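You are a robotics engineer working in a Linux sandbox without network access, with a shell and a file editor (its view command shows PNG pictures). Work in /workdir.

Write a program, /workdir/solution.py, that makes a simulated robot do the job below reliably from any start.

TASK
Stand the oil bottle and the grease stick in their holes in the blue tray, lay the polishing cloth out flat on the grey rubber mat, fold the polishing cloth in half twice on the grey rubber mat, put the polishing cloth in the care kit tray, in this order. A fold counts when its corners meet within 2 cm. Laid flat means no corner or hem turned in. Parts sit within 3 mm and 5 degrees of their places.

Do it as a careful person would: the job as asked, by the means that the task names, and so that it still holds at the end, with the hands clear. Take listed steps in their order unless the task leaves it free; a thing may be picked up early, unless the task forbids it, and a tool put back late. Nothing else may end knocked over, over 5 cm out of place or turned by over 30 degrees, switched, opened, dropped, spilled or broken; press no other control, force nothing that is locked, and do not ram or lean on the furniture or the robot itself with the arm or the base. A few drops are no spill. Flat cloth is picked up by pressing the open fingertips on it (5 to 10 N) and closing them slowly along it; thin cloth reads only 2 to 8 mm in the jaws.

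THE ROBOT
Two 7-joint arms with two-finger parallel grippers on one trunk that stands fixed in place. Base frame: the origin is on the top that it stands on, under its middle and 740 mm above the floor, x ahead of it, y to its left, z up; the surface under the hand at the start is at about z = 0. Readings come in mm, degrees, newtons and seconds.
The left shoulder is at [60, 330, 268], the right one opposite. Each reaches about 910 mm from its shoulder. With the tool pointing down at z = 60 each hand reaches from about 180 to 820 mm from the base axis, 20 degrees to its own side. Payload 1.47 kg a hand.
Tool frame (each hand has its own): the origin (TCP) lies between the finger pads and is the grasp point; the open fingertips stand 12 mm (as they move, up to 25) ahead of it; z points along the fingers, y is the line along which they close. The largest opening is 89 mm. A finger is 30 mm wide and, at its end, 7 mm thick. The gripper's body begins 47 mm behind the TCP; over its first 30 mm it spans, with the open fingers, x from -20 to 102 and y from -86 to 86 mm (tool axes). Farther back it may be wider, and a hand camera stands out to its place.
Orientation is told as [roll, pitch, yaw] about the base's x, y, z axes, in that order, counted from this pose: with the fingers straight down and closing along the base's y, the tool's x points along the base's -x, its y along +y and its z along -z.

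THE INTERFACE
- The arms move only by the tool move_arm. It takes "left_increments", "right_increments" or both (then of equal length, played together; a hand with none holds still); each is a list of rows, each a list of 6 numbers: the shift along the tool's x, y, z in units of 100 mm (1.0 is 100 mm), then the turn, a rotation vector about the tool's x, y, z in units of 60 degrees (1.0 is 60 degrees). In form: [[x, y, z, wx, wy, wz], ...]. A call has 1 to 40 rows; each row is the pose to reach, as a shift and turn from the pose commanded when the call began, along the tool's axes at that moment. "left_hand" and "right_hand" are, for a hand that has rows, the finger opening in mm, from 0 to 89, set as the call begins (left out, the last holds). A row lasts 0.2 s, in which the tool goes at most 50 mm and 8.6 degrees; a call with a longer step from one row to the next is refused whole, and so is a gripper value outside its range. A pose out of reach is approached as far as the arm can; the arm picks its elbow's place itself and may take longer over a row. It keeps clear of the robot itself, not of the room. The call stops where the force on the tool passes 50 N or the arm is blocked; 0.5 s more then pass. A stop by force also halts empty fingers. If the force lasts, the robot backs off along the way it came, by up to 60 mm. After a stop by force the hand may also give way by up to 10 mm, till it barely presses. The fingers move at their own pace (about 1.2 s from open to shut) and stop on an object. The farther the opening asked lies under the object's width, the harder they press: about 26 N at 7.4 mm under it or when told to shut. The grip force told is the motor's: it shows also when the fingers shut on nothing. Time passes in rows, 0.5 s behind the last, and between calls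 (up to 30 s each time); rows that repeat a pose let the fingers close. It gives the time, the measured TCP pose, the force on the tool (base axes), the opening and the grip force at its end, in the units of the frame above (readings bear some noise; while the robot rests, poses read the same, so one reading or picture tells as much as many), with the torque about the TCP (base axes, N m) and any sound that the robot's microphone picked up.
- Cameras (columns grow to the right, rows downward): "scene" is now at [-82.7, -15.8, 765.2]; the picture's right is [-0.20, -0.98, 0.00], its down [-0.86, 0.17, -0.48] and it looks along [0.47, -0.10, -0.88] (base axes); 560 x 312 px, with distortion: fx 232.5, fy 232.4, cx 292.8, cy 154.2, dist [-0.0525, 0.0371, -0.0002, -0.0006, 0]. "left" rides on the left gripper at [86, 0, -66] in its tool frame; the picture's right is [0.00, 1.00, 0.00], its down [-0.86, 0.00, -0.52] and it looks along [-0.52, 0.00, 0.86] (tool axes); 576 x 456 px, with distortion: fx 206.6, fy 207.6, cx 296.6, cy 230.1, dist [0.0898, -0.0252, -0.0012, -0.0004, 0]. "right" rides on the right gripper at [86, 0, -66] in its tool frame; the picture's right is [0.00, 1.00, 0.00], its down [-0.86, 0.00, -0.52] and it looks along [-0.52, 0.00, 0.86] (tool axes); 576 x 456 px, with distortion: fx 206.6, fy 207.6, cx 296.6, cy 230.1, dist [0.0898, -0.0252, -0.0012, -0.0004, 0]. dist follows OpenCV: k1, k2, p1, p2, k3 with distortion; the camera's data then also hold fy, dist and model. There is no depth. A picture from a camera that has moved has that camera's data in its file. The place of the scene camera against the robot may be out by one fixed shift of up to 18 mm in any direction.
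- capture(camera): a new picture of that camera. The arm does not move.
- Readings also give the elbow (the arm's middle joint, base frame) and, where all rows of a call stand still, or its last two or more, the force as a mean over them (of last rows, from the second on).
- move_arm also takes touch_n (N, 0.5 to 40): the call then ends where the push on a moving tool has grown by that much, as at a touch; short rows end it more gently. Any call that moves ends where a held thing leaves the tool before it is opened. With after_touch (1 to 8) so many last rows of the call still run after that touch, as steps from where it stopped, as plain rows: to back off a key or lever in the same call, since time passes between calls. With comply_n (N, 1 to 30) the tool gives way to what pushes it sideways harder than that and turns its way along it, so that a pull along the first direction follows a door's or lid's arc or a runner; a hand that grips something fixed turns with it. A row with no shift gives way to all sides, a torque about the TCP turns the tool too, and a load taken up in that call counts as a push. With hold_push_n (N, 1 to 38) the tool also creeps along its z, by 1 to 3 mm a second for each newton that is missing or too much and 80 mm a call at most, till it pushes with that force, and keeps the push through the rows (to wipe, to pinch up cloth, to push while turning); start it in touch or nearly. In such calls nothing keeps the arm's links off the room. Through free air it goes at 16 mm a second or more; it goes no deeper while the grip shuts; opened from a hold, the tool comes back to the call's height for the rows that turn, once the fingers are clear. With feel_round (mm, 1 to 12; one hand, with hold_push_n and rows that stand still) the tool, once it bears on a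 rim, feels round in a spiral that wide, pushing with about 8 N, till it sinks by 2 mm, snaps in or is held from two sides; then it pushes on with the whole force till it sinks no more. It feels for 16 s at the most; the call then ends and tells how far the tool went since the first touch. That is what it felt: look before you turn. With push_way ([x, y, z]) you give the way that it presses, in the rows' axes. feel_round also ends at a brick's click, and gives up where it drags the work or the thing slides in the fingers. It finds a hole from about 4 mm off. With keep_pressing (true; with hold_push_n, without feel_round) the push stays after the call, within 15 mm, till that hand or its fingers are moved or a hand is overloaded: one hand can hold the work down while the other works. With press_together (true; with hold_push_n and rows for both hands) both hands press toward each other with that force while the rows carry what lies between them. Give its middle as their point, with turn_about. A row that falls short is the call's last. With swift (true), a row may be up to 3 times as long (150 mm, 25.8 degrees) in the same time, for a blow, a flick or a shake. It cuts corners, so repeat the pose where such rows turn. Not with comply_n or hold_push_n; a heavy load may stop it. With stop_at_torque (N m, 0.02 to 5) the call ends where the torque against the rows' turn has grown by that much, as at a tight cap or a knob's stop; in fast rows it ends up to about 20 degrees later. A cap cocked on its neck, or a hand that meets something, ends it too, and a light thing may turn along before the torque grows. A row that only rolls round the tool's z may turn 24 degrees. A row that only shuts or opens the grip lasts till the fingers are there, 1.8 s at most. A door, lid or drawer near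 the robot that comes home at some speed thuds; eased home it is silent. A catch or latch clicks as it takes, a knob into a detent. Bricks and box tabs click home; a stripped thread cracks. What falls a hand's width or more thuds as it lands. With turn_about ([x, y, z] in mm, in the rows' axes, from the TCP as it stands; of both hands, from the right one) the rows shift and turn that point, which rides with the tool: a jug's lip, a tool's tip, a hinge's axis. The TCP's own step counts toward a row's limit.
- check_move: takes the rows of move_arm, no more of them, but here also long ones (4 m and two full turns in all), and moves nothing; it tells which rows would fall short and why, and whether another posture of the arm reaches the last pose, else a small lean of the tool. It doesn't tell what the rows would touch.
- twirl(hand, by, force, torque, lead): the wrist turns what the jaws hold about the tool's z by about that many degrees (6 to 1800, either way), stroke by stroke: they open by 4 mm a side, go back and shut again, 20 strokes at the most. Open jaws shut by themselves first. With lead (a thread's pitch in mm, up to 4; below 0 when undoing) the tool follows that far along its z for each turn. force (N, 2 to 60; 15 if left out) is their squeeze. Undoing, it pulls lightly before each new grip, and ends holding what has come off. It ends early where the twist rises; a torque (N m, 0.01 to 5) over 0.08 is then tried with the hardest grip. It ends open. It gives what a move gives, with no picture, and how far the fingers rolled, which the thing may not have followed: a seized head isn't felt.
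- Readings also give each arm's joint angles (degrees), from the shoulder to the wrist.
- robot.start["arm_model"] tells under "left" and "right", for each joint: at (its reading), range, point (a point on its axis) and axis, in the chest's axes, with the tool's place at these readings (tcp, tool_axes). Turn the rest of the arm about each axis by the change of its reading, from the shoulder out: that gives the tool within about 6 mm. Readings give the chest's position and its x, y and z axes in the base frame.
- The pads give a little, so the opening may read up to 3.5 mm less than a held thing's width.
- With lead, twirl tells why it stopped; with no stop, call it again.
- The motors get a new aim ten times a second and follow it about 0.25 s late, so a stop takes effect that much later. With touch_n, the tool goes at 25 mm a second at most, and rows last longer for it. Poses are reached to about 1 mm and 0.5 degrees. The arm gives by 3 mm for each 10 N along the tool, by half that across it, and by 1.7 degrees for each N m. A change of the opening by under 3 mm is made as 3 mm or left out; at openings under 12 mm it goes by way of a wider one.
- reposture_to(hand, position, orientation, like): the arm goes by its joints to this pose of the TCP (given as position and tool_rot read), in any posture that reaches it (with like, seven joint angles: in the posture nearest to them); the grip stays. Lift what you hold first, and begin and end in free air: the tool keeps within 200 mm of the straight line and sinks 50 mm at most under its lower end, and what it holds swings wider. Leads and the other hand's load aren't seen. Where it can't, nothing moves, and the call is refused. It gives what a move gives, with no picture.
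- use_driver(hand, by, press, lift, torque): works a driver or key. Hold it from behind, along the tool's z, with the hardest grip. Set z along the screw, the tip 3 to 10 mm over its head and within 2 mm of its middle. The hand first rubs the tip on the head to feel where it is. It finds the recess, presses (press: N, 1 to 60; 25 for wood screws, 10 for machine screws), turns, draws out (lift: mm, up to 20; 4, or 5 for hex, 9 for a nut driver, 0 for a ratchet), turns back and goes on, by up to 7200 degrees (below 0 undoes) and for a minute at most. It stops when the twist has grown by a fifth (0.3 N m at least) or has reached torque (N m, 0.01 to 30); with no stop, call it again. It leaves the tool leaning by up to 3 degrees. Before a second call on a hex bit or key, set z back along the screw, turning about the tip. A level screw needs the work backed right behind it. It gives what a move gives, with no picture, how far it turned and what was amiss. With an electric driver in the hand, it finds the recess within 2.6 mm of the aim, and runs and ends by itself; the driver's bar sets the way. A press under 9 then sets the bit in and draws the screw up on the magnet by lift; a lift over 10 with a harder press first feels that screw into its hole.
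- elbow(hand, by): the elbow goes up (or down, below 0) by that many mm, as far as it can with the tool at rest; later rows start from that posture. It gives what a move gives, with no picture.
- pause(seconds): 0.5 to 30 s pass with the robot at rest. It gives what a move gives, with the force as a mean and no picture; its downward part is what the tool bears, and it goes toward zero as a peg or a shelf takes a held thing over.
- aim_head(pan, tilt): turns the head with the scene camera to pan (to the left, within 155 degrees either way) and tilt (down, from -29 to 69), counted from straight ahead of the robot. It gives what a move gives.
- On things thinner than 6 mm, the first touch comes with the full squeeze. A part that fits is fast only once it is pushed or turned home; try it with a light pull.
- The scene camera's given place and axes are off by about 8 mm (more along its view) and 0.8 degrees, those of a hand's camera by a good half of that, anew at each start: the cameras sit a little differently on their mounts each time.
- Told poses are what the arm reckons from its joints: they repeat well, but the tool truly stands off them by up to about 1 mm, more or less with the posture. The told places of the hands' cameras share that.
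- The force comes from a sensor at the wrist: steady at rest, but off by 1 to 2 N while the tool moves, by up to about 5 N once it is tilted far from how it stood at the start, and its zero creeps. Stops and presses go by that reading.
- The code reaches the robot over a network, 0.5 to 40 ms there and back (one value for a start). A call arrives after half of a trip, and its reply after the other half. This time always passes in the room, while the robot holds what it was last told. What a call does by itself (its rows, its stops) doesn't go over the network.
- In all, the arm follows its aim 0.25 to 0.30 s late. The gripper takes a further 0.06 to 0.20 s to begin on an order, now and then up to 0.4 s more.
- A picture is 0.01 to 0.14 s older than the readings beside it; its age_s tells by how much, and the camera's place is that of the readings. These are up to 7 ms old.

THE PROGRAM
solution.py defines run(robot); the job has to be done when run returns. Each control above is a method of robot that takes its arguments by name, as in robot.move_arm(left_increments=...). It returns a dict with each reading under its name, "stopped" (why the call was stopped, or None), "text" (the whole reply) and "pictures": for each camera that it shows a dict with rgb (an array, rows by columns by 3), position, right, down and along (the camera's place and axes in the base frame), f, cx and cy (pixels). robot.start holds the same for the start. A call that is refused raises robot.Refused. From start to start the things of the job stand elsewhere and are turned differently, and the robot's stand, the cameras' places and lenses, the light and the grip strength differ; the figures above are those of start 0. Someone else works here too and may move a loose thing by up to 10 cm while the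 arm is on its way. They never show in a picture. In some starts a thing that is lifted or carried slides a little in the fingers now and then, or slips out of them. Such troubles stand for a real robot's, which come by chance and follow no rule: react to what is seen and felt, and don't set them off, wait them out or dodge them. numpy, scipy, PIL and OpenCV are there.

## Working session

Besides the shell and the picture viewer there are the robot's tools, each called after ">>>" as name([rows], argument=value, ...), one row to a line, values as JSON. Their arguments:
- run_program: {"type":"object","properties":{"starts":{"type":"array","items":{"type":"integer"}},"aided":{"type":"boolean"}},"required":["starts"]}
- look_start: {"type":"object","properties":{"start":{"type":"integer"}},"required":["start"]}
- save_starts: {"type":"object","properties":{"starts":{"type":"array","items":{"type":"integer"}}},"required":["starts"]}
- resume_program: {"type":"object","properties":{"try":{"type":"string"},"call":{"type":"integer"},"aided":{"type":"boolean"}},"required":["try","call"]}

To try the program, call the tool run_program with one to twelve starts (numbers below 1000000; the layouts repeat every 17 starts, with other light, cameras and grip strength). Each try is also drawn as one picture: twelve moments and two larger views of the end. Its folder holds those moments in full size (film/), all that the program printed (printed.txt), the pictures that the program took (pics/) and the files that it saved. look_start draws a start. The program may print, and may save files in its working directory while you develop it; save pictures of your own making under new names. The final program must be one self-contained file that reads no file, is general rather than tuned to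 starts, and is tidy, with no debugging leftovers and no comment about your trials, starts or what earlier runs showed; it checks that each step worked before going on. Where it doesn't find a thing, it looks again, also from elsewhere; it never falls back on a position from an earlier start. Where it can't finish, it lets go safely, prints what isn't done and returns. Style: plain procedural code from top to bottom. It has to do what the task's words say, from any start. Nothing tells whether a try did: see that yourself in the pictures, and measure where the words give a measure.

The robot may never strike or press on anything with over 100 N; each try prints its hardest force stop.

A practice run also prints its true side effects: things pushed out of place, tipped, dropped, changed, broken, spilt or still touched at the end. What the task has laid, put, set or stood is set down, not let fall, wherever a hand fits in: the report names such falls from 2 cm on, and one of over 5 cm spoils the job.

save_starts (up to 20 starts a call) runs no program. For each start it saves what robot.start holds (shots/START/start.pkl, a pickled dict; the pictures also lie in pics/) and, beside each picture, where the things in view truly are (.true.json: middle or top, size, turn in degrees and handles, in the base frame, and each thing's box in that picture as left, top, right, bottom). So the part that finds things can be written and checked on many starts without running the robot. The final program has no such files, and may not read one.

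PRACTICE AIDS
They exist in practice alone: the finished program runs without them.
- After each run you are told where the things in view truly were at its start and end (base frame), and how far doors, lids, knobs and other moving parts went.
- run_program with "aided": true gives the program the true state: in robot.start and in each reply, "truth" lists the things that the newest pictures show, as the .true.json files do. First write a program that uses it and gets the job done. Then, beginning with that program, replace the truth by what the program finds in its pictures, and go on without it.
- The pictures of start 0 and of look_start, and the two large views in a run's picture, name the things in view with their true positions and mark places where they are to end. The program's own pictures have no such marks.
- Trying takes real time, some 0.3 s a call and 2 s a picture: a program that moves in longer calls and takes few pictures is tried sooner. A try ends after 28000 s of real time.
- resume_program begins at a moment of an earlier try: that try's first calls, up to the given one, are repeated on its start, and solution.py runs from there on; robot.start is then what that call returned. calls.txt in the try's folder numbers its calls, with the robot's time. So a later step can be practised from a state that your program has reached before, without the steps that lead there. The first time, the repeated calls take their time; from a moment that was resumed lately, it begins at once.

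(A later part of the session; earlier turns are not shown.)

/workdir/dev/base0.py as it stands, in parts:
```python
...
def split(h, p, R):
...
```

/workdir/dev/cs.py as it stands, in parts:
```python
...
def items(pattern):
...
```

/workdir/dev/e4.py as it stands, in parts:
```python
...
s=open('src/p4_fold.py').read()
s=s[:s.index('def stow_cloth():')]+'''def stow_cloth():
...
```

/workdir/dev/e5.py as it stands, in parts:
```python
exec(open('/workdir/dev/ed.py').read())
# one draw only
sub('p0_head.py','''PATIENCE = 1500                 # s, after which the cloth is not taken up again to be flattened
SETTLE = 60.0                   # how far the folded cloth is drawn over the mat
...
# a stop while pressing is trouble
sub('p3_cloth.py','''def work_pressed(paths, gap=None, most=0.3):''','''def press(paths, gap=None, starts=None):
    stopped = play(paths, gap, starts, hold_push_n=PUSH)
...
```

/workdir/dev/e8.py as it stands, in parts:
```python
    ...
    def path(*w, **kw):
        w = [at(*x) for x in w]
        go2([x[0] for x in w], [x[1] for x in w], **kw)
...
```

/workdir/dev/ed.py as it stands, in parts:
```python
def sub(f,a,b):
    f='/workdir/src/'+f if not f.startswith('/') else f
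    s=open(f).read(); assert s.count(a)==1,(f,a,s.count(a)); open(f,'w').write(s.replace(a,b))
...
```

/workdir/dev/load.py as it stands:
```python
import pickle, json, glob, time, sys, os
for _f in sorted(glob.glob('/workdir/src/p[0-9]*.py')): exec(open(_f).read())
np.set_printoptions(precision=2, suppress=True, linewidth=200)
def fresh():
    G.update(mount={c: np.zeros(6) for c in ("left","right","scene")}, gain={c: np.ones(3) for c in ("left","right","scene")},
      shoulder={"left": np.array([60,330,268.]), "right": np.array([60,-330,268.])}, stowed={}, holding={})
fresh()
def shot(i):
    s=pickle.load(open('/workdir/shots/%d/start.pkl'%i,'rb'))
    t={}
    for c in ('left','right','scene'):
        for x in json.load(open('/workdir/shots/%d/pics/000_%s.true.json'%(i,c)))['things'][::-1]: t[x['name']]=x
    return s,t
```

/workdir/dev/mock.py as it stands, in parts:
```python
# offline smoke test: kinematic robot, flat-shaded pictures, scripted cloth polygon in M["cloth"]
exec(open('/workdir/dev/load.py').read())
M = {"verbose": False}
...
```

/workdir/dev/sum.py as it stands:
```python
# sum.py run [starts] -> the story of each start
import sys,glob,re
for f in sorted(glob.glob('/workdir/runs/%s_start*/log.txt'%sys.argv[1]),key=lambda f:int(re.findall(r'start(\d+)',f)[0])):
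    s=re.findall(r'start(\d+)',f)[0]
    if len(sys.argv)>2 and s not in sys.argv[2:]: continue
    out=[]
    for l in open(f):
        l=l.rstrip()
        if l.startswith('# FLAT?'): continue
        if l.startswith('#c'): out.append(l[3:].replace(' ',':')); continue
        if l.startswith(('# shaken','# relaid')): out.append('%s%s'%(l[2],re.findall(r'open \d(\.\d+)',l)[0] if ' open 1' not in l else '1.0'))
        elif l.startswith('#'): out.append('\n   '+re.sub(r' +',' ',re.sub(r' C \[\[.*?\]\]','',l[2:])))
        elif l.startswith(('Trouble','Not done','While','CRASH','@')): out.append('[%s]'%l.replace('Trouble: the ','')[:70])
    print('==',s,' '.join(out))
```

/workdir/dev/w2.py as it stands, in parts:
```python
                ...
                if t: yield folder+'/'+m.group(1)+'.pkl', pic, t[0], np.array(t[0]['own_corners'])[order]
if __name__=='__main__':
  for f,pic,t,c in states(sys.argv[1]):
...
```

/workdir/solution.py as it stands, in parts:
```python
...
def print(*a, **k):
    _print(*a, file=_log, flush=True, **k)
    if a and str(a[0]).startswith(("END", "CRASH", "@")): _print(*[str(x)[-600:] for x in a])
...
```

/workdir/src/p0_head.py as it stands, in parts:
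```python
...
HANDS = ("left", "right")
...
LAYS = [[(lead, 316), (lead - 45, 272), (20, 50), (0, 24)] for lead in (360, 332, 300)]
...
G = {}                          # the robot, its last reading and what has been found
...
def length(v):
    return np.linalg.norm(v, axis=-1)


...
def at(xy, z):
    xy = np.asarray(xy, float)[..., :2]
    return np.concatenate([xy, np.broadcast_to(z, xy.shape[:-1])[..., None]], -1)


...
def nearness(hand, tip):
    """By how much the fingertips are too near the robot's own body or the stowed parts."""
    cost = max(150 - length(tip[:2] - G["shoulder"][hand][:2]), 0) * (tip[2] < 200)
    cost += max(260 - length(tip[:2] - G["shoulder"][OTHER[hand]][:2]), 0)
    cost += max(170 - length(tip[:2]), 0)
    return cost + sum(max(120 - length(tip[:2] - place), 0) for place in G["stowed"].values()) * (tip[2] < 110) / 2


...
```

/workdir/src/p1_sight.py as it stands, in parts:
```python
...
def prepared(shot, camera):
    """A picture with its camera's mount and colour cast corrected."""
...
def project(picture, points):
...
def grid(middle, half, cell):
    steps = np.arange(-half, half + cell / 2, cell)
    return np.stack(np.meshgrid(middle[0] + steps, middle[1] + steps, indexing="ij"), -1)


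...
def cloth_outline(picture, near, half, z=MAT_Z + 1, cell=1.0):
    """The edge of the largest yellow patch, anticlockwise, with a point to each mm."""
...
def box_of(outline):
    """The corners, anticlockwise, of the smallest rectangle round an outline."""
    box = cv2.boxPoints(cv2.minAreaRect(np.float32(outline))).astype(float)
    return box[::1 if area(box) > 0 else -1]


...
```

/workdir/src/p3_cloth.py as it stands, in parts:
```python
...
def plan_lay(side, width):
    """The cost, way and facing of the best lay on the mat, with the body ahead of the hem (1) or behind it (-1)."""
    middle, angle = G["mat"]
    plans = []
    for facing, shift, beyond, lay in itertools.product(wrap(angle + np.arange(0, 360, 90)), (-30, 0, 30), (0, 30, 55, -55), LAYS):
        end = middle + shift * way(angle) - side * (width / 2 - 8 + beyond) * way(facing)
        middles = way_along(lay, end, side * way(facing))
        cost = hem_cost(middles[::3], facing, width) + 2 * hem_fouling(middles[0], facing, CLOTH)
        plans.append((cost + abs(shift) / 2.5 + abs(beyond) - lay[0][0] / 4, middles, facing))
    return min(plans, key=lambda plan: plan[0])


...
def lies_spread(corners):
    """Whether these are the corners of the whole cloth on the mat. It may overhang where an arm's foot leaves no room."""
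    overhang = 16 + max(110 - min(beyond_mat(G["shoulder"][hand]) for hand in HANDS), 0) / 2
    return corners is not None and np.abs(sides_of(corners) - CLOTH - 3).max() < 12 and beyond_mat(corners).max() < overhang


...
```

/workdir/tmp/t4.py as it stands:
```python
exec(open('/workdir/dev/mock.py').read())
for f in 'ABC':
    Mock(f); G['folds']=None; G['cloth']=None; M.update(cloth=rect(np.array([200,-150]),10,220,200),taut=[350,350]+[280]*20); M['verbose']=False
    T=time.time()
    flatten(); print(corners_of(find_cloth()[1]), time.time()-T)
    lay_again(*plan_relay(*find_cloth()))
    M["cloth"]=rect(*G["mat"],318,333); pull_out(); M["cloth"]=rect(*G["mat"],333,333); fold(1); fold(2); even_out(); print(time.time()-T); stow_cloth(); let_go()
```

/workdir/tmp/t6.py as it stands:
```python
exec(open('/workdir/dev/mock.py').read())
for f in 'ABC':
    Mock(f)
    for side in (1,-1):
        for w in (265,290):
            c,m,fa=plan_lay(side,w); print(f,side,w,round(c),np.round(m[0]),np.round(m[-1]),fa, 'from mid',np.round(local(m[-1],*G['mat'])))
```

```bash
cd /workdir; python3 dev/sum.py 090 | grep -A4 "^== 54\|^== 71" | cut -c1-900; python3 dev/tv2.py 5 260 1.5 $(ls runs/090_start54/*look_at_cloth-find_cloth*.pkl runs/090_start71/*look_at_cloth-find_cloth*.pkl | awk 'NR%2==1' | head -20)
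```

```text
== 54 <> s.94 <21,18,14,14,12,9> 
   STOP stopped in row 5 (left hand): the force on the tool passed its limit at 50 N (the readings are from after the stop); the [39.0, -9.0, 25.1, 166.6, 10.1, 21.6, -33.6] [21.9, 41.4, 27.8, 97.6, -25.0, 47.1, -31.1] 
   STOP stopped in row 5 (left hand): the force on the tool passed its limit at 50 N (the readings are from after the stop); the [38.9, -8.8, 25.2, 166.4, 9.9, 21.7, -33.4] [22.0, 41.5, 27.8, 97.4, -25.0, 47.3, -31.1] 
   STOP stopped in row 3 (left hand): the force on the tool passed its limit at 50 N (the readings are from after the stop); the [38.9, -8.9, 25.2, 166.5, 10.0, 21.7, -33.5] [22.0, 41.6, 27.7, 97.3, -25.0, 47.3, -31.1] [fingertips met nothing to press on] <20,16,15,14,12,9> [left hand lost its hold] <15,12,12,8,5> P6/15=0.94 <19,18,6,5,4> r.90 <45,36,27,23,18,8,6> P14/37=0.87 <56,52,35,30,28,23,20,8> r.97 <14,13,10> P6/13=0.96 <12,11,8,6> [left hand lost its hold] <14,14,8> 
   STOP stopped in row 2 (left hand): the arm was blocked (hand on the robot's body); the commanded pose is now the measured one [-8.2, -30.3, 5.9, 170.9, 2.9, 69.6, 38.3] [0.8, 8.2, 73.6, 141.5, -13.4, 36.9, 130.7] [arm was stopped: stopped in row 2 (left hand): the arm was blocked (ha] <> 3:f21(32,z4) 3:f20(27,z4) 
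--
== 71 <> [fingertips met nothing to press on] <> 
   TOP PINCHED t118 top 42 open 0.37 s.72 <> s.91 <25,23,22,20,17,15,9,6> P9/22=0.93 <27,15,15,11,10,8,6> P17/16=0.96 <10,9,7,6,4> P7/9=0.97 <6> P7/8=0.98 <> [right hand lost its hold] <31,16> P39/11=0.96 <11> [left hand lost its hold] <>
```

View /workdir/tmp/a.png

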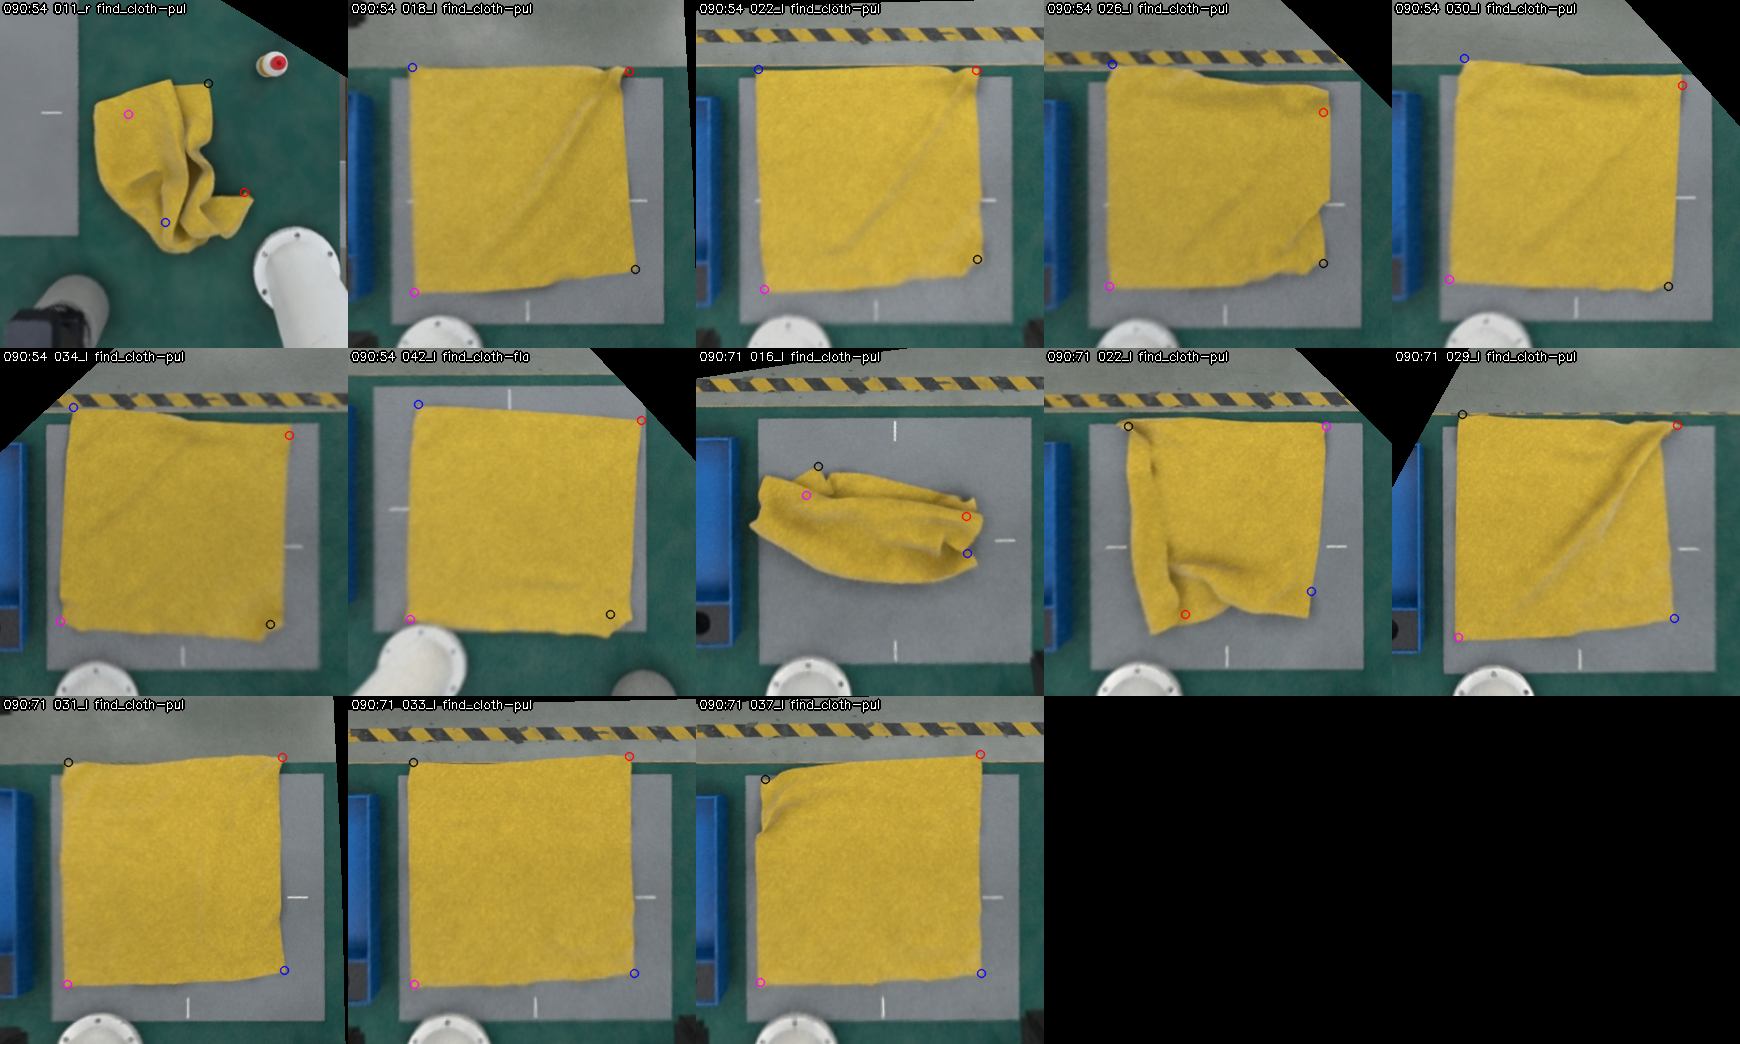

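```bash
cd /workdir; python3 - <<'E'
exec(open('/workdir/dev/ed.py').read())
sub('p3_cloth.py','(-30, 0, 30), (0, 30, 55, -55), LAYS','(-30, 0, 30), (0, 30, -30), LAYS')
sub('p3_cloth.py','for hand in HANDS), 0) / 2\n    return corners','for hand in HANDS), 0) / 4\n    return corners')
sub('p0_head.py','''    cost = max(150 - length(tip[:2] - G["shoulder"][hand][:2]), 0) * (tip[2] < 200)
''','''    radius = length(tip[:2] - G["shoulder"][hand][:2])
    cost = max(150 - radius, 0) * (tip[2] < 200) + min(max(300 - radius, 0), 30) * (tip[2] < 15)
''')
E
python3 tmp/t6.py | tail -4; python3 tmp/t4.py 2>&1 | tail -20; cat src/p*.py > solution.py; python3 - <<'E'
import ast,re
src=open('/workdir/solution.py').read(); t=ast.parse(src)
names=[n.name for n in t.body if isinstance(n,ast.FunctionDef)]
for n in t.body:
    if isinstance(n,ast.Assign):
        for x in ast.walk(n.targets[0]):
            if isinstance(x,ast.Name): names.append(x.id)
print('unused',[n for n in names if len(re.findall(r'\b'+n+r'\b',src))<2], 'dups',[n for n in set(names) if names.count(n)>1])
import builtins
defined=set(names)|set(dir(builtins))|{'itertools','cv2','np','gaussian_filter1d','map_coordinates','maximum_filter1d','least_squares','minimize','Rotation'}
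for f in t.body:
    if isinstance(f,ast.FunctionDef):
        loc={a.arg for x in ast.walk(f) if isinstance(x,ast.arguments) for a in x.args+x.kwonlyargs+[y for y in (x.vararg,x.kwarg) if y]}|{x.id for x in ast.walk(f) if isinstance(x,ast.Name) and isinstance(x.ctx,ast.Store)}|{x.name for x in ast.walk(f) if isinstance(x,(ast.FunctionDef,ast.ExceptHandler))}
        bad={x.id for x in ast.walk(f) if isinstance(x,ast.Name) and x.id not in loc|defined}
        if bad: print(f.name,bad)
print(len(src.split('\n')), max(map(len,src.split('\n'))), 'truth' in src, 'open(' in src)
E
```

```text
C 1 265 13 [560. 200. 319.] [200. 200.  27.] 0 from mid [-0. 94.]
C 1 290 38 [548. 200. 319.] [188. 200.  27.] 0 from mid [ -0. 107.]
C -1 265 35 [150. 200. 319.] [450. 200.  27.] 0 from mid [   0. -154.]
C -1 290 0 [162. 200. 319.] [462. 200.  27.] 0 from mid [   0. -167.]
[[ 258.34    3.98]
 [ 491.02 -228.84]
 [ 723.73    3.97]
 [ 490.94  236.74]] 2.9058966636657715
24.224639892578125
[[ 188.26    4.03]
 [ 420.95 -228.78]
 [ 653.77    4.04]
 [ 421.06  236.74]] 2.7179160118103027
lay_down r [558. -64. 150.] [ 0.  0. 87.] J7 121 OVER 6
23.7704656124115
[[130.41 364.58]
 [130.53  35.52]
 [459.55  35.3 ]
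 [459.47 364.49]] 2.4664065837860107
23.402023553848267
unused [] dups []
1990 139 False False
```

```bash
cd /workdir; cp -r src old/src_091; cmp solution.py <(cat src/p*.py) && python3 -c "import ast;ast.parse(open('solution.py').read())"
```

```text
(no output)
```

>>> run_program(starts=[150,151,152,153,154,155,156,157,158,159,160,161])

```text
start 150: the program ran to its end; ended at 1539 s after 980 calls; force stops 0; side effects: none; picture: runs/091_start150/film.png
truly, at the start (base frame, mm): rail oil bottle middle [269.0, -351.0, 47.0], turned 167.0 degrees; grease stick middle [310.0, -402.0, 32.0], turned 137.0 degrees; polishing cloth middle [186.0, -168.0, 18.0], its own corners [[102.0, -232.0, 1.0], [133.0, -116.0, 1.0], [310.0, -154.0, 8.0], [319.0, -259.0, 10.0]], 30% lying open; grey rubber mat top [491.0, 4.0, 3.0], turned 45.0 degrees; care kit tray top [767.0, 223.0, 4.0], turned 45.0 degrees
truly, at the end (base frame, mm): rail oil bottle middle [616.0, 278.0, 53.0], turned -59.0 degrees; grease stick middle [711.0, 375.0, 38.0], turned -117.0 degrees; polishing cloth middle [762.0, 222.0, 8.0], its own corners [[651.0, 219.0, 18.0], [652.0, 220.0, 5.0], [647.0, 215.0, 8.0], [648.0, 214.0, 9.0]], 26% lying open; grey rubber mat top [491.0, 4.0, 3.0], turned 45.0 degrees; care kit tray top [767.0, 224.0, 4.0], turned 45.0 degrees; ball bearing middle [385.0, 620.0, 11.0], turned 52.0 degrees; spare bearing bin middle [445.0, 644.0, 35.0], turned 47.0 degrees; ball bearing middle [469.0, 623.0, 11.0], turned 52.0 degrees; ball bearing middle [423.0, 665.0, 11.0], turned 46.0 degrees; ball bearing middle [506.0, 668.0, 11.0], turned 43.0 degrees; ball bearing middle [462.0, 705.0, 11.0], turned 42.0 degrees
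Trouble at 82 s: the left hand lost its hold
Trouble at 692 s: the left hand lost its hold

start 151: the program ran to its end; ended at 610 s after 342 calls; force stops 1, the hardest at 50 N; side effects: none; picture: runs/091_start151/film.png
truly, at the start (base frame, mm): rail oil bottle middle [336.0, -303.0, 47.0], turned 12.0 degrees; grease stick middle [272.0, -375.0, 32.0], turned 173.0 degrees; polishing cloth middle [125.0, -162.0, 17.0], its own corners [[20.0, -184.0, 1.0], [87.0, -81.0, 1.0], [232.0, -181.0, 1.0], [237.0, -277.0, 2.0]], 30% lying open; grey rubber mat top [421.0, 4.0, 3.0], turned 45.0 degrees; care kit tray top [696.0, 223.0, 4.0], turned 45.0 degrees
truly, at the end (base frame, mm): rail oil bottle middle [547.0, 277.0, 53.0], turned 88.0 degrees; grease stick middle [641.0, 374.0, 38.0], turned -82.0 degrees; polishing cloth middle [693.0, 221.0, 8.0], its own corners [[578.0, 222.0, 9.0], [580.0, 221.0, 7.0], [584.0, 223.0, 5.0], [583.0, 218.0, 14.0]], 26% lying open; grey rubber mat top [421.0, 4.0, 3.0], turned 45.0 degrees; care kit tray top [697.0, 223.0, 4.0], turned 45.0 degrees; ball bearing middle [398.0, 623.0, 11.0], turned 52.0 degrees; spare bearing bin middle [375.0, 644.0, 35.0], turned 47.0 degrees; ball bearing middle [435.0, 668.0, 11.0], turned 43.0 degrees; ball bearing middle [353.0, 665.0, 11.0], turned 46.0 degrees; ball bearing middle [392.0, 705.0, 11.0], turned 42.0 degrees; care kit tray middle [675.0, 244.0, 15.0], turned 45.0 degrees
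Trouble at 296 s: the arm was stopped: stopped in row 6 (left hand): the force on the tool passed its limit at 50 N (the readings are from after the stop); the commanded pose is now the measured one

start 152: the program ran to its end; ended at 1987 s after 1211 calls; force stops 2, the hardest at 50 N; side effects: none; picture: runs/091_start152/film.png
truly, at the start (base frame, mm): rail oil bottle middle [310.0, -296.0, 47.0], turned -97.0 degrees; grease stick middle [271.0, -350.0, 32.0], turned 58.0 degrees; polishing cloth middle [114.0, -156.0, 19.0], its own corners [[46.0, -236.0, 1.0], [29.0, -123.0, 3.0], [211.0, -136.0, 1.0], [266.0, -220.0, 1.0]], 29% lying open; grey rubber mat top [421.0, 4.0, 3.0], turned 45.0 degrees; care kit tray top [696.0, 223.0, 4.0], turned 45.0 degrees; care kit tray middle [675.0, 244.0, 15.0], turned 45.0 degrees
truly, at the end (base frame, mm): rail oil bottle middle [545.0, 277.0, 53.0], turned -24.0 degrees; grease stick middle [641.0, 374.0, 38.0], turned 156.0 degrees; polishing cloth middle [433.0, 5.0, 4.0], its own corners [[669.0, 10.0, 11.0], [437.0, -221.0, 22.0], [194.0, 1.0, 4.0], [431.0, 241.0, 4.0]], 100% lying open; grey rubber mat top [421.0, 4.0, 3.0], turned 45.0 degrees; care kit tray top [696.0, 223.0, 4.0], turned 45.0 degrees; ball bearing middle [357.0, 582.0, 11.0], turned 51.0 degrees; ball bearing middle [398.0, 623.0, 11.0], turned 52.0 degrees; spare bearing bin middle [375.0, 644.0, 35.0], turned 47.0 degrees; ball bearing middle [314.0, 620.0, 11.0], turned 52.0 degrees; ball bearing middle [435.0, 668.0, 11.0], turned 43.0 degrees; ball bearing middle [353.0, 665.0, 11.0], turned 46.0 degrees; ball bearing middle [392.0, 705.0, 11.0], turned 42.0 degrees; care kit tray middle [675.0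, 244.0, 15.0], turned 45.0 degrees
Trouble at 498 s: the cloth's corners may be 14 mm apart
Trouble at 794 s: the cloth is no longer where it was
Trouble at 1083 s: the cloth's corners may be 25 mm apart
Trouble at 1667 s: the arm was stopped: stopped in row 2 (right hand): the force on the tool passed its limit at 50 N (the readings are from after the stop); the commanded pose is now the measured one
Giving up: the cloth would not lie flat
Not done: flattening, folding and stowing the cloth

start 153: the program ran to its end; ended at 1097 s after 665 calls; force stops 0; side effects: none; picture: runs/091_start153/film.png
truly, at the start (base frame, mm): rail oil bottle middle [362.0, -334.0, 47.0], turned -113.0 degrees; grease stick middle [228.0, -424.0, 32.0], turned -62.0 degrees; polishing cloth middle [166.0, -133.0, 21.0], its own corners [[68.0, -195.0, 1.0], [131.0, -88.0, 1.0], [266.0, -163.0, 1.0], [211.0, -272.0, 1.0]], 29% lying open; grey rubber mat top [491.0, 4.0, 3.0], turned 45.0 degrees; care kit tray top [767.0, 223.0, 4.0], turned 45.0 degrees; care kit tray middle [746.0, 244.0, 15.0], turned 45.0 degrees
truly, at the end (base frame, mm): rail oil bottle middle [617.0, 278.0, 53.0], turned -33.0 degrees; grease stick middle [713.0, 375.0, 38.0], turned 55.0 degrees; polishing cloth middle [766.0, 220.0, 8.0], its own corners [[658.0, 210.0, 21.0], [658.0, 205.0, 22.0], [652.0, 212.0, 6.0], [655.0, 218.0, 5.0]], 27% lying open; grey rubber mat top [491.0, 4.0, 3.0], turned 45.0 degrees; care kit tray top [767.0, 223.0, 4.0], turned 45.0 degrees; ball bearing middle [385.0, 620.0, 11.0], turned 52.0 degrees; spare bearing bin middle [445.0, 644.0, 35.0], turned 47.0 degrees; ball bearing middle [469.0, 623.0, 11.0], turned 52.0 degrees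; ball bearing middle [423.0, 665.0, 11.0], turned 46.0 degrees; ball bearing middle [506.0, 668.0, 11.0], turned 43.0 degrees; ball bearing middle [462.0, 705.0, 11.0], turned 42.0 degrees
Trouble at 513 s: the cloth is no longer where it was

start 154: the program ran to its end; ended at 1343 s after 751 calls; force stops 0; side effects: none; picture: runs/091_start154/film.png
truly, at the start (base frame, mm): rail oil bottle middle [341.0, -310.0, 47.0], turned 86.0 degrees; grease stick middle [238.0, -353.0, 32.0], turned 35.0 degrees; polishing cloth middle [94.0, -140.0, 21.0], its own corners [[26.0, -224.0, 1.0], [30.0, -101.0, 3.0], [213.0, -136.0, 1.0], [172.0, -257.0, 1.0]], 29% lying open; grey rubber mat top [421.0, 4.0, 3.0], turned 45.0 degrees; care kit tray top [696.0, 223.0, 4.0], turned 45.0 degrees; care kit tray middle [675.0, 244.0, 15.0], turned 45.0 degrees
truly, at the end (base frame, mm): rail oil bottle middle [546.0, 276.0, 53.0], turned 164.0 degrees; grease stick middle [642.0, 374.0, 38.0], turned 135.0 degrees; polishing cloth middle [690.0, 224.0, 8.0], its own corners [[575.0, 224.0, 5.0], [581.0, 231.0, 5.0], [581.0, 224.0, 24.0], [580.0, 220.0, 9.0]], 26% lying open; grey rubber mat top [421.0, 4.0, 3.0], turned 45.0 degrees; care kit tray top [696.0, 223.0, 4.0], turned 45.0 degrees; ball bearing middle [398.0, 623.0, 11.0], turned 52.0 degrees; spare bearing bin middle [375.0, 644.0, 35.0], turned 47.0 degrees; ball bearing middle [314.0, 620.0, 11.0], turned 52.0 degrees; ball bearing middle [435.0, 668.0, 11.0], turned 43.0 degrees; ball bearing middle [353.0, 665.0, 11.0], turned 46.0 degrees; ball bearing middle [392.0, 705.0, 11.0], turned 42.0 degrees; care kit tray middle [675.0, 244.0, 15.0], turned 45.0 degrees
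Trouble at 197 s: the right hand lost its hold
Trouble at 567 s: the cloth's corners may be 30 mm apart
Trouble at 975 s: the cloth's corners may be 15 mm apart

start 155: the program ran to its end; ended at 1924 s after 1183 calls; force stops 1, the hardest at 50 N; side effects: none; picture: runs/091_start155/film.png
truly, at the start (base frame, mm): rail oil bottle middle [335.0, -291.0, 47.0], turned 10.0 degrees; grease stick middle [269.0, -391.0, 32.0], turned 32.0 degrees; polishing cloth middle [149.0, -114.0, 21.0], its own corners [[71.0, -188.0, 1.0], [102.0, -72.0, 1.0], [257.0, -110.0, 4.0], [263.0, -213.0, 1.0]], 30% lying open; grey rubber mat top [421.0, 4.0, 3.0], turned 45.0 degrees; care kit tray top [696.0, 223.0, 4.0], turned 45.0 degrees
truly, at the end (base frame, mm): rail oil bottle middle [546.0, 277.0, 53.0], turned 78.0 degrees; grease stick middle [642.0, 374.0, 38.0], turned 136.0 degrees; polishing cloth middle [702.0, 230.0, 10.0], its own corners [[595.0, 228.0, 5.0], [593.0, 217.0, 5.0], [585.0, 208.0, 9.0], [594.0, 210.0, 11.0]], 26% lying open; grey rubber mat top [421.0, 4.0, 3.0], turned 45.0 degrees; care kit tray top [697.0, 223.0, 4.0], turned 45.0 degrees; ball bearing middle [398.0, 623.0, 11.0], turned 52.0 degrees; spare bearing bin middle [375.0, 644.0, 35.0], turned 47.0 degrees; ball bearing middle [435.0, 668.0, 11.0], turned 43.0 degrees; ball bearing middle [353.0, 665.0, 11.0], turned 46.0 degrees; ball bearing middle [392.0, 705.0, 11.0], turned 42.0 degrees; care kit tray middle [675.0, 244.0, 15.0], turned 45.0 degrees
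Trouble at 685 s: the arm was stopped: stopped in row 2 (left hand): the force on the tool passed its limit at 50 N (the readings are from after the stop); the commanded pose is now the measured one
Trouble at 905 s: the arm was stopped: stopped in row 2 (right hand): the arm was blocked (forearm on the robot's body); the commanded pose is now the measured one
Trouble at 1438 s: the fingertips met nothing to press on
Not done: the cloth's corners are about 20 mm apart

start 156: the program ran to its end; ended at 1270 s after 872 calls; force stops 1, the hardest at 50 N; side effects: none; picture: runs/091_start156/film.png
truly, at the start (base frame, mm): rail oil bottle middle [364.0, -288.0, 47.0], turned 104.0 degrees; grease stick middle [426.0, -323.0, 32.0], turned -8.0 degrees; polishing cloth middle [202.0, -149.0, 17.0], its own corners [[175.0, -255.0, 1.0], [129.0, -136.0, 1.0], [291.0, -80.0, 1.0], [338.0, -200.0, 1.0]], 34% lying open; grey rubber mat top [295.0, 200.0, 3.0], turned 90.0 degrees; care kit tray top [335.0, 550.0, 4.0], turned 90.0 degrees; care kit tray middle [305.0, 550.0, 15.0], turned 90.0 degrees
truly, at the end (base frame, mm): rail oil bottle middle [191.0, 482.0, 53.0], turned -125.0 degrees; grease stick middle [189.0, 617.0, 38.0], turned 138.0 degrees; polishing cloth middle [324.0, 213.0, 5.0], its own corners [[163.0, 352.0, 4.0], [473.0, 383.0, 4.0], [505.0, 55.0, -1.0], [171.0, 36.0, 4.0]], 98% lying open; grey rubber mat top [295.0, 200.0, 3.0], turned 90.0 degrees; care kit tray middle [305.0, 550.0, 15.0], turned 91.0 degrees; red tape gun middle [281.0, -764.0, 29.0], turned -170.0 degrees
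Trouble at 320 s: the arm was stopped: stopped in row 6 (left hand): the force on the tool passed its limit at 50 N (the readings are from after the stop); the commanded pose is now the measured one
Trouble at 514 s: the cloth's corners may be 36 mm apart
Trouble at 732 s: the left hand fell short of its aim
Trouble at 750 s: the left hand fell short of its aim
Trouble at 768 s: the left hand fell short of its aim
Trouble at 786 s: the left hand fell short of its aim
Trouble at 804 s: the left hand fell short of its aim
Trouble at 821 s: the left hand fell short of its aim
Trouble at 839 s: the left hand fell short of its aim
Trouble at 857 s: the left hand fell short of its aim
Trouble at 879 s: the left hand fell short of its aim
Trouble at 897 s: the left hand fell short of its aim
Trouble at 915 s: the left hand fell short of its aim
Trouble at 933 s: the left hand fell short of its aim
Trouble at 951 s: the left hand fell short of its aim
Trouble at 969 s: the left hand fell short of its aim
Trouble at 987 s: the left hand fell short of its aim
Trouble at 1005 s: the left hand fell short of its aim
Trouble at 1027 s: the left hand fell short of its aim
Trouble at 1049 s: the left hand fell short of its aim
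Trouble at 1070 s: the left hand fell short of its aim
Trouble at 1092 s: the left hand fell short of its aim
Trouble at 1114 s: the left hand fell short of its aim
Trouble at 1136 s: the left hand fell short of its aim
Trouble at 1154 s: the left hand fell short of its aim
Trouble at 1172 s: the left hand fell short of its aim
Trouble at 1190 s: the left hand fell short of its aim
Trouble at 1208 s: the left hand fell short of its aim
Trouble at 1226 s: the left hand fell short of its aim
Trouble at 1244 s: the left hand fell short of its aim
Trouble at 1262 s: the left hand fell short of its aim
Not done: flattening, folding and stowing the cloth

start 157: the program ran to its end; ended at 1923 s after 1122 calls; force stops 0; side effects: none; picture: runs/091_start157/film.png
truly, at the start (base frame, mm): rail oil bottle middle [424.0, -268.0, 47.0], turned 171.0 degrees; grease stick middle [254.0, -351.0, 32.0], turned 160.0 degrees; polishing cloth middle [186.0, -189.0, 21.0], its own corners [[85.0, -235.0, 1.0], [143.0, -126.0, 1.0], [287.0, -209.0, 1.0], [264.0, -322.0, 1.0]], 32% lying open; grey rubber mat top [491.0, 4.0, 3.0], turned 45.0 degrees; care kit tray top [767.0, 223.0, 4.0], turned 45.0 degrees
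truly, at the end (base frame, mm): rail oil bottle middle [617.0, 277.0, 53.0], turned -119.0 degrees; grease stick middle [713.0, 374.0, 38.0], turned -106.0 degrees; polishing cloth middle [760.0, 211.0, 9.0], its own corners [[654.0, 227.0, 16.0], [647.0, 192.0, 15.0], [642.0, 199.0, 5.0], [655.0, 207.0, 6.0]], 27% lying open; grey rubber mat top [491.0, 4.0, 3.0], turned 45.0 degrees; care kit tray top [768.0, 223.0, 4.0], turned 45.0 degrees; ball bearing middle [385.0, 620.0, 11.0], turned 52.0 degrees; spare bearing bin middle [445.0, 644.0, 35.0], turned 47.0 degrees; ball bearing middle [469.0, 623.0, 11.0], turned 52.0 degrees; ball bearing middle [423.0, 665.0, 11.0], turned 46.0 degrees; ball bearing middle [506.0, 668.0, 11.0], turned 43.0 degrees; ball bearing middle [462.0, 705.0, 11.0], turned 42.0 degrees
Trouble at 700 s: the cloth's corners may be 58 mm apart
Trouble at 1337 s: the cloth's corners may be 41 mm apart
Not done: the cloth's corners are about 20 mm apart
Not done: the cloth's corners are about 34 mm apart

start 158: the program ran to its end; ended at 2024 s after 1167 calls; force stops 1, the hardest at 50 N; side effects: none; picture: runs/091_start158/film.png
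truly, at the start (base frame, mm): rail oil bottle middle [328.0, -231.0, 47.0], turned 63.0 degrees; grease stick middle [249.0, -431.0, 32.0], turned 11.0 degrees; polishing cloth middle [151.0, -128.0, 20.0], its own corners [[69.0, -194.0, 1.0], [106.0, -78.0, 1.0], [282.0, -141.0, 6.0], [219.0, -255.0, 1.0]], 30% lying open; grey rubber mat top [421.0, 4.0, 3.0], turned 45.0 degrees; care kit tray top [696.0, 223.0, 4.0], turned 45.0 degrees; care kit tray middle [675.0, 244.0, 15.0], turned 45.0 degrees
truly, at the end (base frame, mm): rail oil bottle middle [546.0, 278.0, 53.0], turned 121.0 degrees; grease stick middle [641.0, 373.0, 38.0], turned 127.0 degrees; polishing cloth middle [450.0, -8.0, 7.0], its own corners [[224.0, -55.0, 4.0], [405.0, 205.0, 10.0], [573.0, -30.0, 4.0], [483.0, -204.0, 1.0]], 87% lying open; grey rubber mat top [421.0, 4.0, 3.0], turned 45.0 degrees; care kit tray top [696.0, 223.0, 4.0], turned 45.0 degrees; ball bearing middle [357.0, 582.0, 11.0], turned 51.0 degrees; ball bearing middle [398.0, 623.0, 11.0], turned 52.0 degrees; spare bearing bin middle [375.0, 644.0, 35.0], turned 47.0 degrees; ball bearing middle [435.0, 668.0, 11.0], turned 43.0 degrees; ball bearing middle [353.0, 665.0, 11.0], turned 46.0 degrees; ball bearing middle [392.0, 705.0, 11.0], turned 42.0 degrees; care kit tray middle [675.0, 244.0, 15.0], turned 45.0 degrees
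Trouble at 75 s: the left hand lost its hold
Trouble at 98 s: the left hand lost its hold
Trouble at 334 s: the fingertips met nothing to press on
Trouble at 357 s: the arm was stopped: stopped in row 7 (right hand): the force on the tool passed its limit at 50 N (the readings are from after the stop); the commanded pose is now the measured one
Trouble at 592 s: the cloth's corners may be 19 mm apart
Trouble at 984 s: the cloth's corners may be 21 mm apart
Trouble at 1159 s: the left hand lost its hold
Trouble at 1360 s: the cloth is no longer where it was
Trouble at 1395 s: there is no room for a finger beside the cloth
Trouble at 1434 s: there is no room for a finger beside the cloth
Trouble at 1472 s: there is no room for a finger beside the cloth
Trouble at 1508 s: there is no room for a finger beside the cloth
Trouble at 1549 s: there is no room for a finger beside the cloth
Trouble at 1587 s: there is no room for a finger beside the cloth
Trouble at 1627 s: there is no room for a finger beside the cloth
Trouble at 1665 s: there is no room for a finger beside the cloth
Trouble at 1701 s: there is no room for a finger beside the cloth
Trouble at 1743 s: there is no room for a finger beside the cloth
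Trouble at 1780 s: there is no room for a finger beside the cloth
Trouble at 1818 s: there is no room for a finger beside the cloth
Trouble at 1855 s: there is no room for a finger beside the cloth
Trouble at 1903 s: the right hand lost its hold
Giving up: the cloth would not lie flat
Not done: flattening, folding and stowing the cloth

start 159: the program ran to its end; ended at 740 s after 428 calls; force stops 0; side effects: none; picture: runs/091_start159/film.png
truly, at the start (base frame, mm): rail oil bottle middle [393.0, -293.0, 47.0], turned 39.0 degrees; grease stick middle [324.0, -353.0, 32.0], turned 163.0 degrees; polishing cloth middle [208.0, -165.0, 19.0], its own corners [[120.0, -215.0, 1.0], [166.0, -111.0, 1.0], [317.0, -199.0, 1.0], [258.0, -293.0, 1.0]], 30% lying open; grey rubber mat top [491.0, 4.0, 3.0], turned 45.0 degrees; care kit tray top [767.0, 223.0, 4.0], turned 45.0 degrees
truly, at the end (base frame, mm): rail oil bottle middle [617.0, 277.0, 53.0], turned 113.0 degrees; grease stick middle [712.0, 374.0, 38.0], turned -103.0 degrees; polishing cloth middle [769.0, 224.0, 8.0], its own corners [[657.0, 224.0, 23.0], [658.0, 223.0, 21.0], [657.0, 226.0, 7.0], [659.0, 226.0, 5.0]], 27% lying open; grey rubber mat top [491.0, 4.0, 3.0], turned 45.0 degrees; care kit tray top [767.0, 223.0, 4.0], turned 45.0 degrees; ball bearing middle [385.0, 620.0, 11.0], turned 52.0 degrees; spare bearing bin middle [445.0, 644.0, 35.0], turned 47.0 degrees; ball bearing middle [469.0, 623.0, 11.0], turned 52.0 degrees; ball bearing middle [423.0, 665.0, 11.0], turned 46.0 degrees; ball bearing middle [506.0, 668.0, 11.0], turned 43.0 degrees; ball bearing middle [462.0, 705.0, 11.0], turned 42.0 degrees

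start 160: the program ran to its end; ended at 849 s after 501 calls; force stops 0; side effects: none; picture: runs/091_start160/film.png
truly, at the start (base frame, mm): rail oil bottle middle [389.0, -267.0, 47.0], turned 133.0 degrees; grease stick middle [273.0, -380.0, 32.0], turned -116.0 degrees; polishing cloth middle [200.0, -181.0, 23.0], its own corners [[94.0, -222.0, 1.0], [164.0, -114.0, 1.0], [308.0, -204.0, 1.0], [315.0, -289.0, 1.0]], 29% lying open; grey rubber mat top [491.0, 4.0, 3.0], turned 45.0 degrees; care kit tray top [767.0, 223.0, 4.0], turned 45.0 degrees
truly, at the end (base frame, mm): rail oil bottle middle [617.0, 278.0, 53.0], turned -159.0 degrees; grease stick middle [713.0, 374.0, 38.0], turned -14.0 degrees; polishing cloth middle [771.0, 225.0, 10.0], its own corners [[666.0, 215.0, 5.0], [659.0, 212.0, 8.0], [652.0, 211.0, 5.0], [709.0, 219.0, 7.0]], 26% lying open; grey rubber mat top [491.0, 4.0, 3.0], turned 45.0 degrees; care kit tray top [767.0, 223.0, 4.0], turned 45.0 degrees; spare bearing bin middle [445.0, 644.0, 35.0], turned 47.0 degrees; ball bearing middle [469.0, 623.0, 11.0], turned 52.0 degrees; ball bearing middle [423.0, 665.0, 11.0], turned 46.0 degrees; ball bearing middle [506.0, 668.0, 11.0], turned 43.0 degrees; ball bearing middle [462.0, 705.0, 11.0], turned 42.0 degrees

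start 161: the program ran to its end; ended at 744 s after 424 calls; force stops 0; side effects: none; picture: runs/091_start161/film.png
truly, at the start (base frame, mm): rail oil bottle middle [296.0, -363.0, 47.0], turned -149.0 degrees; grease stick middle [366.0, -320.0, 32.0], turned -125.0 degrees; polishing cloth middle [203.0, -164.0, 20.0], its own corners [[122.0, -221.0, 1.0], [141.0, -112.0, 1.0], [316.0, -171.0, 1.0], [338.0, -253.0, 1.0]], 29% lying open; grey rubber mat top [491.0, 4.0, 3.0], turned 45.0 degrees; care kit tray top [767.0, 223.0, 4.0], turned 45.0 degrees
truly, at the end (base frame, mm): rail oil bottle middle [616.0, 278.0, 53.0], turned -57.0 degrees; grease stick middle [712.0, 375.0, 38.0], turned -25.0 degrees; polishing cloth middle [770.0, 226.0, 8.0], its own corners [[664.0, 212.0, 5.0], [660.0, 204.0, 12.0], [655.0, 205.0, 11.0], [661.0, 206.0, 5.0]], 26% lying open; grey rubber mat top [491.0, 4.0, 3.0], turned 45.0 degrees; care kit tray top [767.0, 224.0, 4.0], turned 45.0 degrees; ball bearing middle [385.0, 620.0, 11.0], turned 52.0 degrees; spare bearing bin middle [445.0, 644.0, 35.0], turned 47.0 degrees; ball bearing middle [469.0, 623.0, 11.0], turned 52.0 degrees; ball bearing middle [423.0, 665.0, 11.0], turned 46.0 degrees; ball bearing middle [506.0, 668.0, 11.0], turned 43.0 degrees; ball bearing middle [462.0, 705.0, 11.0], turned 42.0 degrees
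Trouble at 111 s: the right hand lost its hold
```

```bash
cd /workdir; cat > dev/ends.py <<'E'
import numpy as np,itertools,sys
C={150:[[651,219,18],[652,220,5],[647,215,8],[648,214,9]],151:[[578,222,9],[580,221,7],[584,223,5],[583,218,14]],153:[[658,210,21],[658,205,22],[652,212,6],[655,218,5]],154:[[575,224,5],[581,231,5],[581,224,24],[580,220,9]],155:[[595,228,5],[593,217,5],[585,208,9],[594,210,11]],157:[[654,227,16],[647,192,15],[642,199,5],[655,207,6]],159:[[657,224,23],[658,223,21],[657,226,7],[659,226,5]],160:[[666,215,5],[659,212,8],[652,211,5],[709,219,7]],161:[[664,212,5],[660,204,12],[655,205,11],[661,206,5]]}
for k,c in C.items():
    c=np.array(c,float); print(k,'3D %.1f'%max(np.linalg.norm(a-b) for a in c for b in c),'2D %.1f'%max(np.linalg.norm((a-b)[:2]) for a in c for b in c))
E
python3 dev/ends.py; ls runs/091_start160; ls runs/091_start160/pics | wc -l; ls runs/091_start160/pics | tail -12; cat runs/091_start160/pics/$(ls runs/091_start160/pics | grep json | tail -1); tail -5 runs/091_start160/calls.txt; cat dev/load.py
```

```text
150 3D 13.1 2D 7.2
151 3D 10.3 2D 6.4
153 3D 21.6 2D 13.3
154 3D 20.2 2D 11.0
155 3D 22.7 2D 22.4
157 3D 35.7 2D 35.7
159 3D 18.2 2D 3.2
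160 3D 57.6 2D 57.6
161 3D 12.9 2D 11.4
calls.txt
film
film.png
pics
printed.txt
solution.py
154
524_left.json
524_left.png
527_right.json
527_right.png
531_left.json
531_left.png
545_left.json
545_left.png
547_left.json
547_left.png
549_left.json
549_left.png
{"position": [693.4, 152.2, 205.3], "right": [-0.9653, -0.2613, 0.0009], "down": [-0.2235, 0.8276, 0.5149], "along": [-0.1353, 0.4968, -0.8573], "f": 206.6, "cx": 296.6, "cy": 230.1, "fy": 207.6, "dist": [0.0898, -0.0252, -0.0012, -0.0004, 0], "model": "radial", "age_s": 0.038}497 842.7 s capture
498 844.8 s move_arm
499 844.8 s capture
500 845.6 s move_arm
501 848.5 s move_arm
import pickle, json, glob, time, sys, os
for _f in sorted(glob.glob('/workdir/src/p[0-9]*.py')): exec(open(_f).read())
np.set_printoptions(precision=2, suppress=True, linewidth=200)
def fresh():
    G.update(mount={c: np.zeros(6) for c in ("left","right","scene")}, gain={c: np.ones(3) for c in ("left","right","scene")},
      shoulder={"left": np.array([60,330,268.]), "right": np.array([60,-330,268.])}, stowed={}, holding={})
fresh()
def shot(i):
    s=pickle.load(open('/workdir/shots/%d/start.pkl'%i,'rb'))
    t={}
    for c in ('left','right','scene'):
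        for x in json.load(open('/workdir/shots/%d/pics/000_%s.true.json'%(i,c)))['things'][::-1]: t[x['name']]=x
    return s,t
```

```bash
cd /workdir; cat > dev/uv.py <<'E'
# unaided runs: top views of the program's own pictures
exec(open('/workdir/dev/load.py').read())
def times(folder): return {int(l.split()[0]):float(l.split()[1]) for l in open(folder+'/calls.txt') if l[0].isdigit()}
def load(f):
    d=json.load(open(f[:-4]+'.json')); d['rgb']=cv2.imread(f)[...,::-1].copy()
    return prepared(d,f.split('_')[-1][:-4])
def pics(folder): return sorted(glob.glob(folder+'/pics/*.png'),key=lambda f:int(os.path.basename(f).split('_')[0]))
def top(pic,mid,half,cell,lab,z=4):
    rc=project(pic,at(grid(mid,half,cell),z))
    im=np.stack([map_coordinates(pic['rgb'][...,k],rc,order=1) for k in (2,1,0)],-1).clip(0,255).astype(np.uint8)[::-1,::-1].copy()
    cv2.putText(im,lab,(3,12),0,0.42,(0,0,0),3);cv2.putText(im,lab,(3,12),0,0.42,(255,255,255),1); return im
def sheet(ims,cols,name='a'):
    while len(ims)%cols: ims.append(np.zeros_like(ims[0]))
    cv2.imwrite('/workdir/tmp/%s.png'%name,np.vstack([np.hstack(ims[k:k+cols]) for k in range(0,len(ims),cols)]))
def aim(pic): return pic['place'][:2]+pic['axes'][:2,2]*pic['place'][2]/-pic['axes'][2,2]
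def stamp(folder):
    L=[l.split() for l in open(folder+'/calls.txt') if l[0].isdigit()]
    return L
if __name__=='__main__':
  for st in sys.argv[1:]:
    folder=glob.glob('/workdir/runs/09[1-9]_start'+st)[0]; fs=[f for f in pics(folder) if not os.path.basename(f).startswith('000')]
    caps=[float(l[1]) for l in stamp(folder) if l[3]=='capture']; assert len(caps)==len(fs),(len(caps),len(fs))
    ims=[]
    for f,t in zip(fs,caps):
        pic=load(f)
        if pic['camera']=='scene' or pic['place'][2]<395 or t<120: continue
        o=cloth_outline(pic,aim(pic),420,4,3)
        if o is None: continue
        ims.append(top(pic,box_of(o).mean(0),250,2.6,'%s %s t%.0f'%(st,os.path.basename(f)[:-4][:6],t)))
    sheet(ims,9,'u'+st)
E
(python3 dev/uv.py 152 155 160 & python3 dev/uv.py 157 158 150; wait); ls -la tmp/u1*.png
```

```text
-rw-r--r-- 1 agent agent 1213265 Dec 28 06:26 tmp/u150.png
-rw-r--r-- 1 agent agent 1756114 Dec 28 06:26 tmp/u152.png
-rw-r--r-- 1 agent agent 1643183 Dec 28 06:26 tmp/u155.png
-rw-r--r-- 1 agent agent 1444459 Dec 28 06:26 tmp/u157.png
-rw-r--r-- 1 agent agent 2749324 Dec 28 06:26 tmp/u158.png
-rw-r--r-- 1 agent agent  915202 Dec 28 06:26 tmp/u160.png
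```

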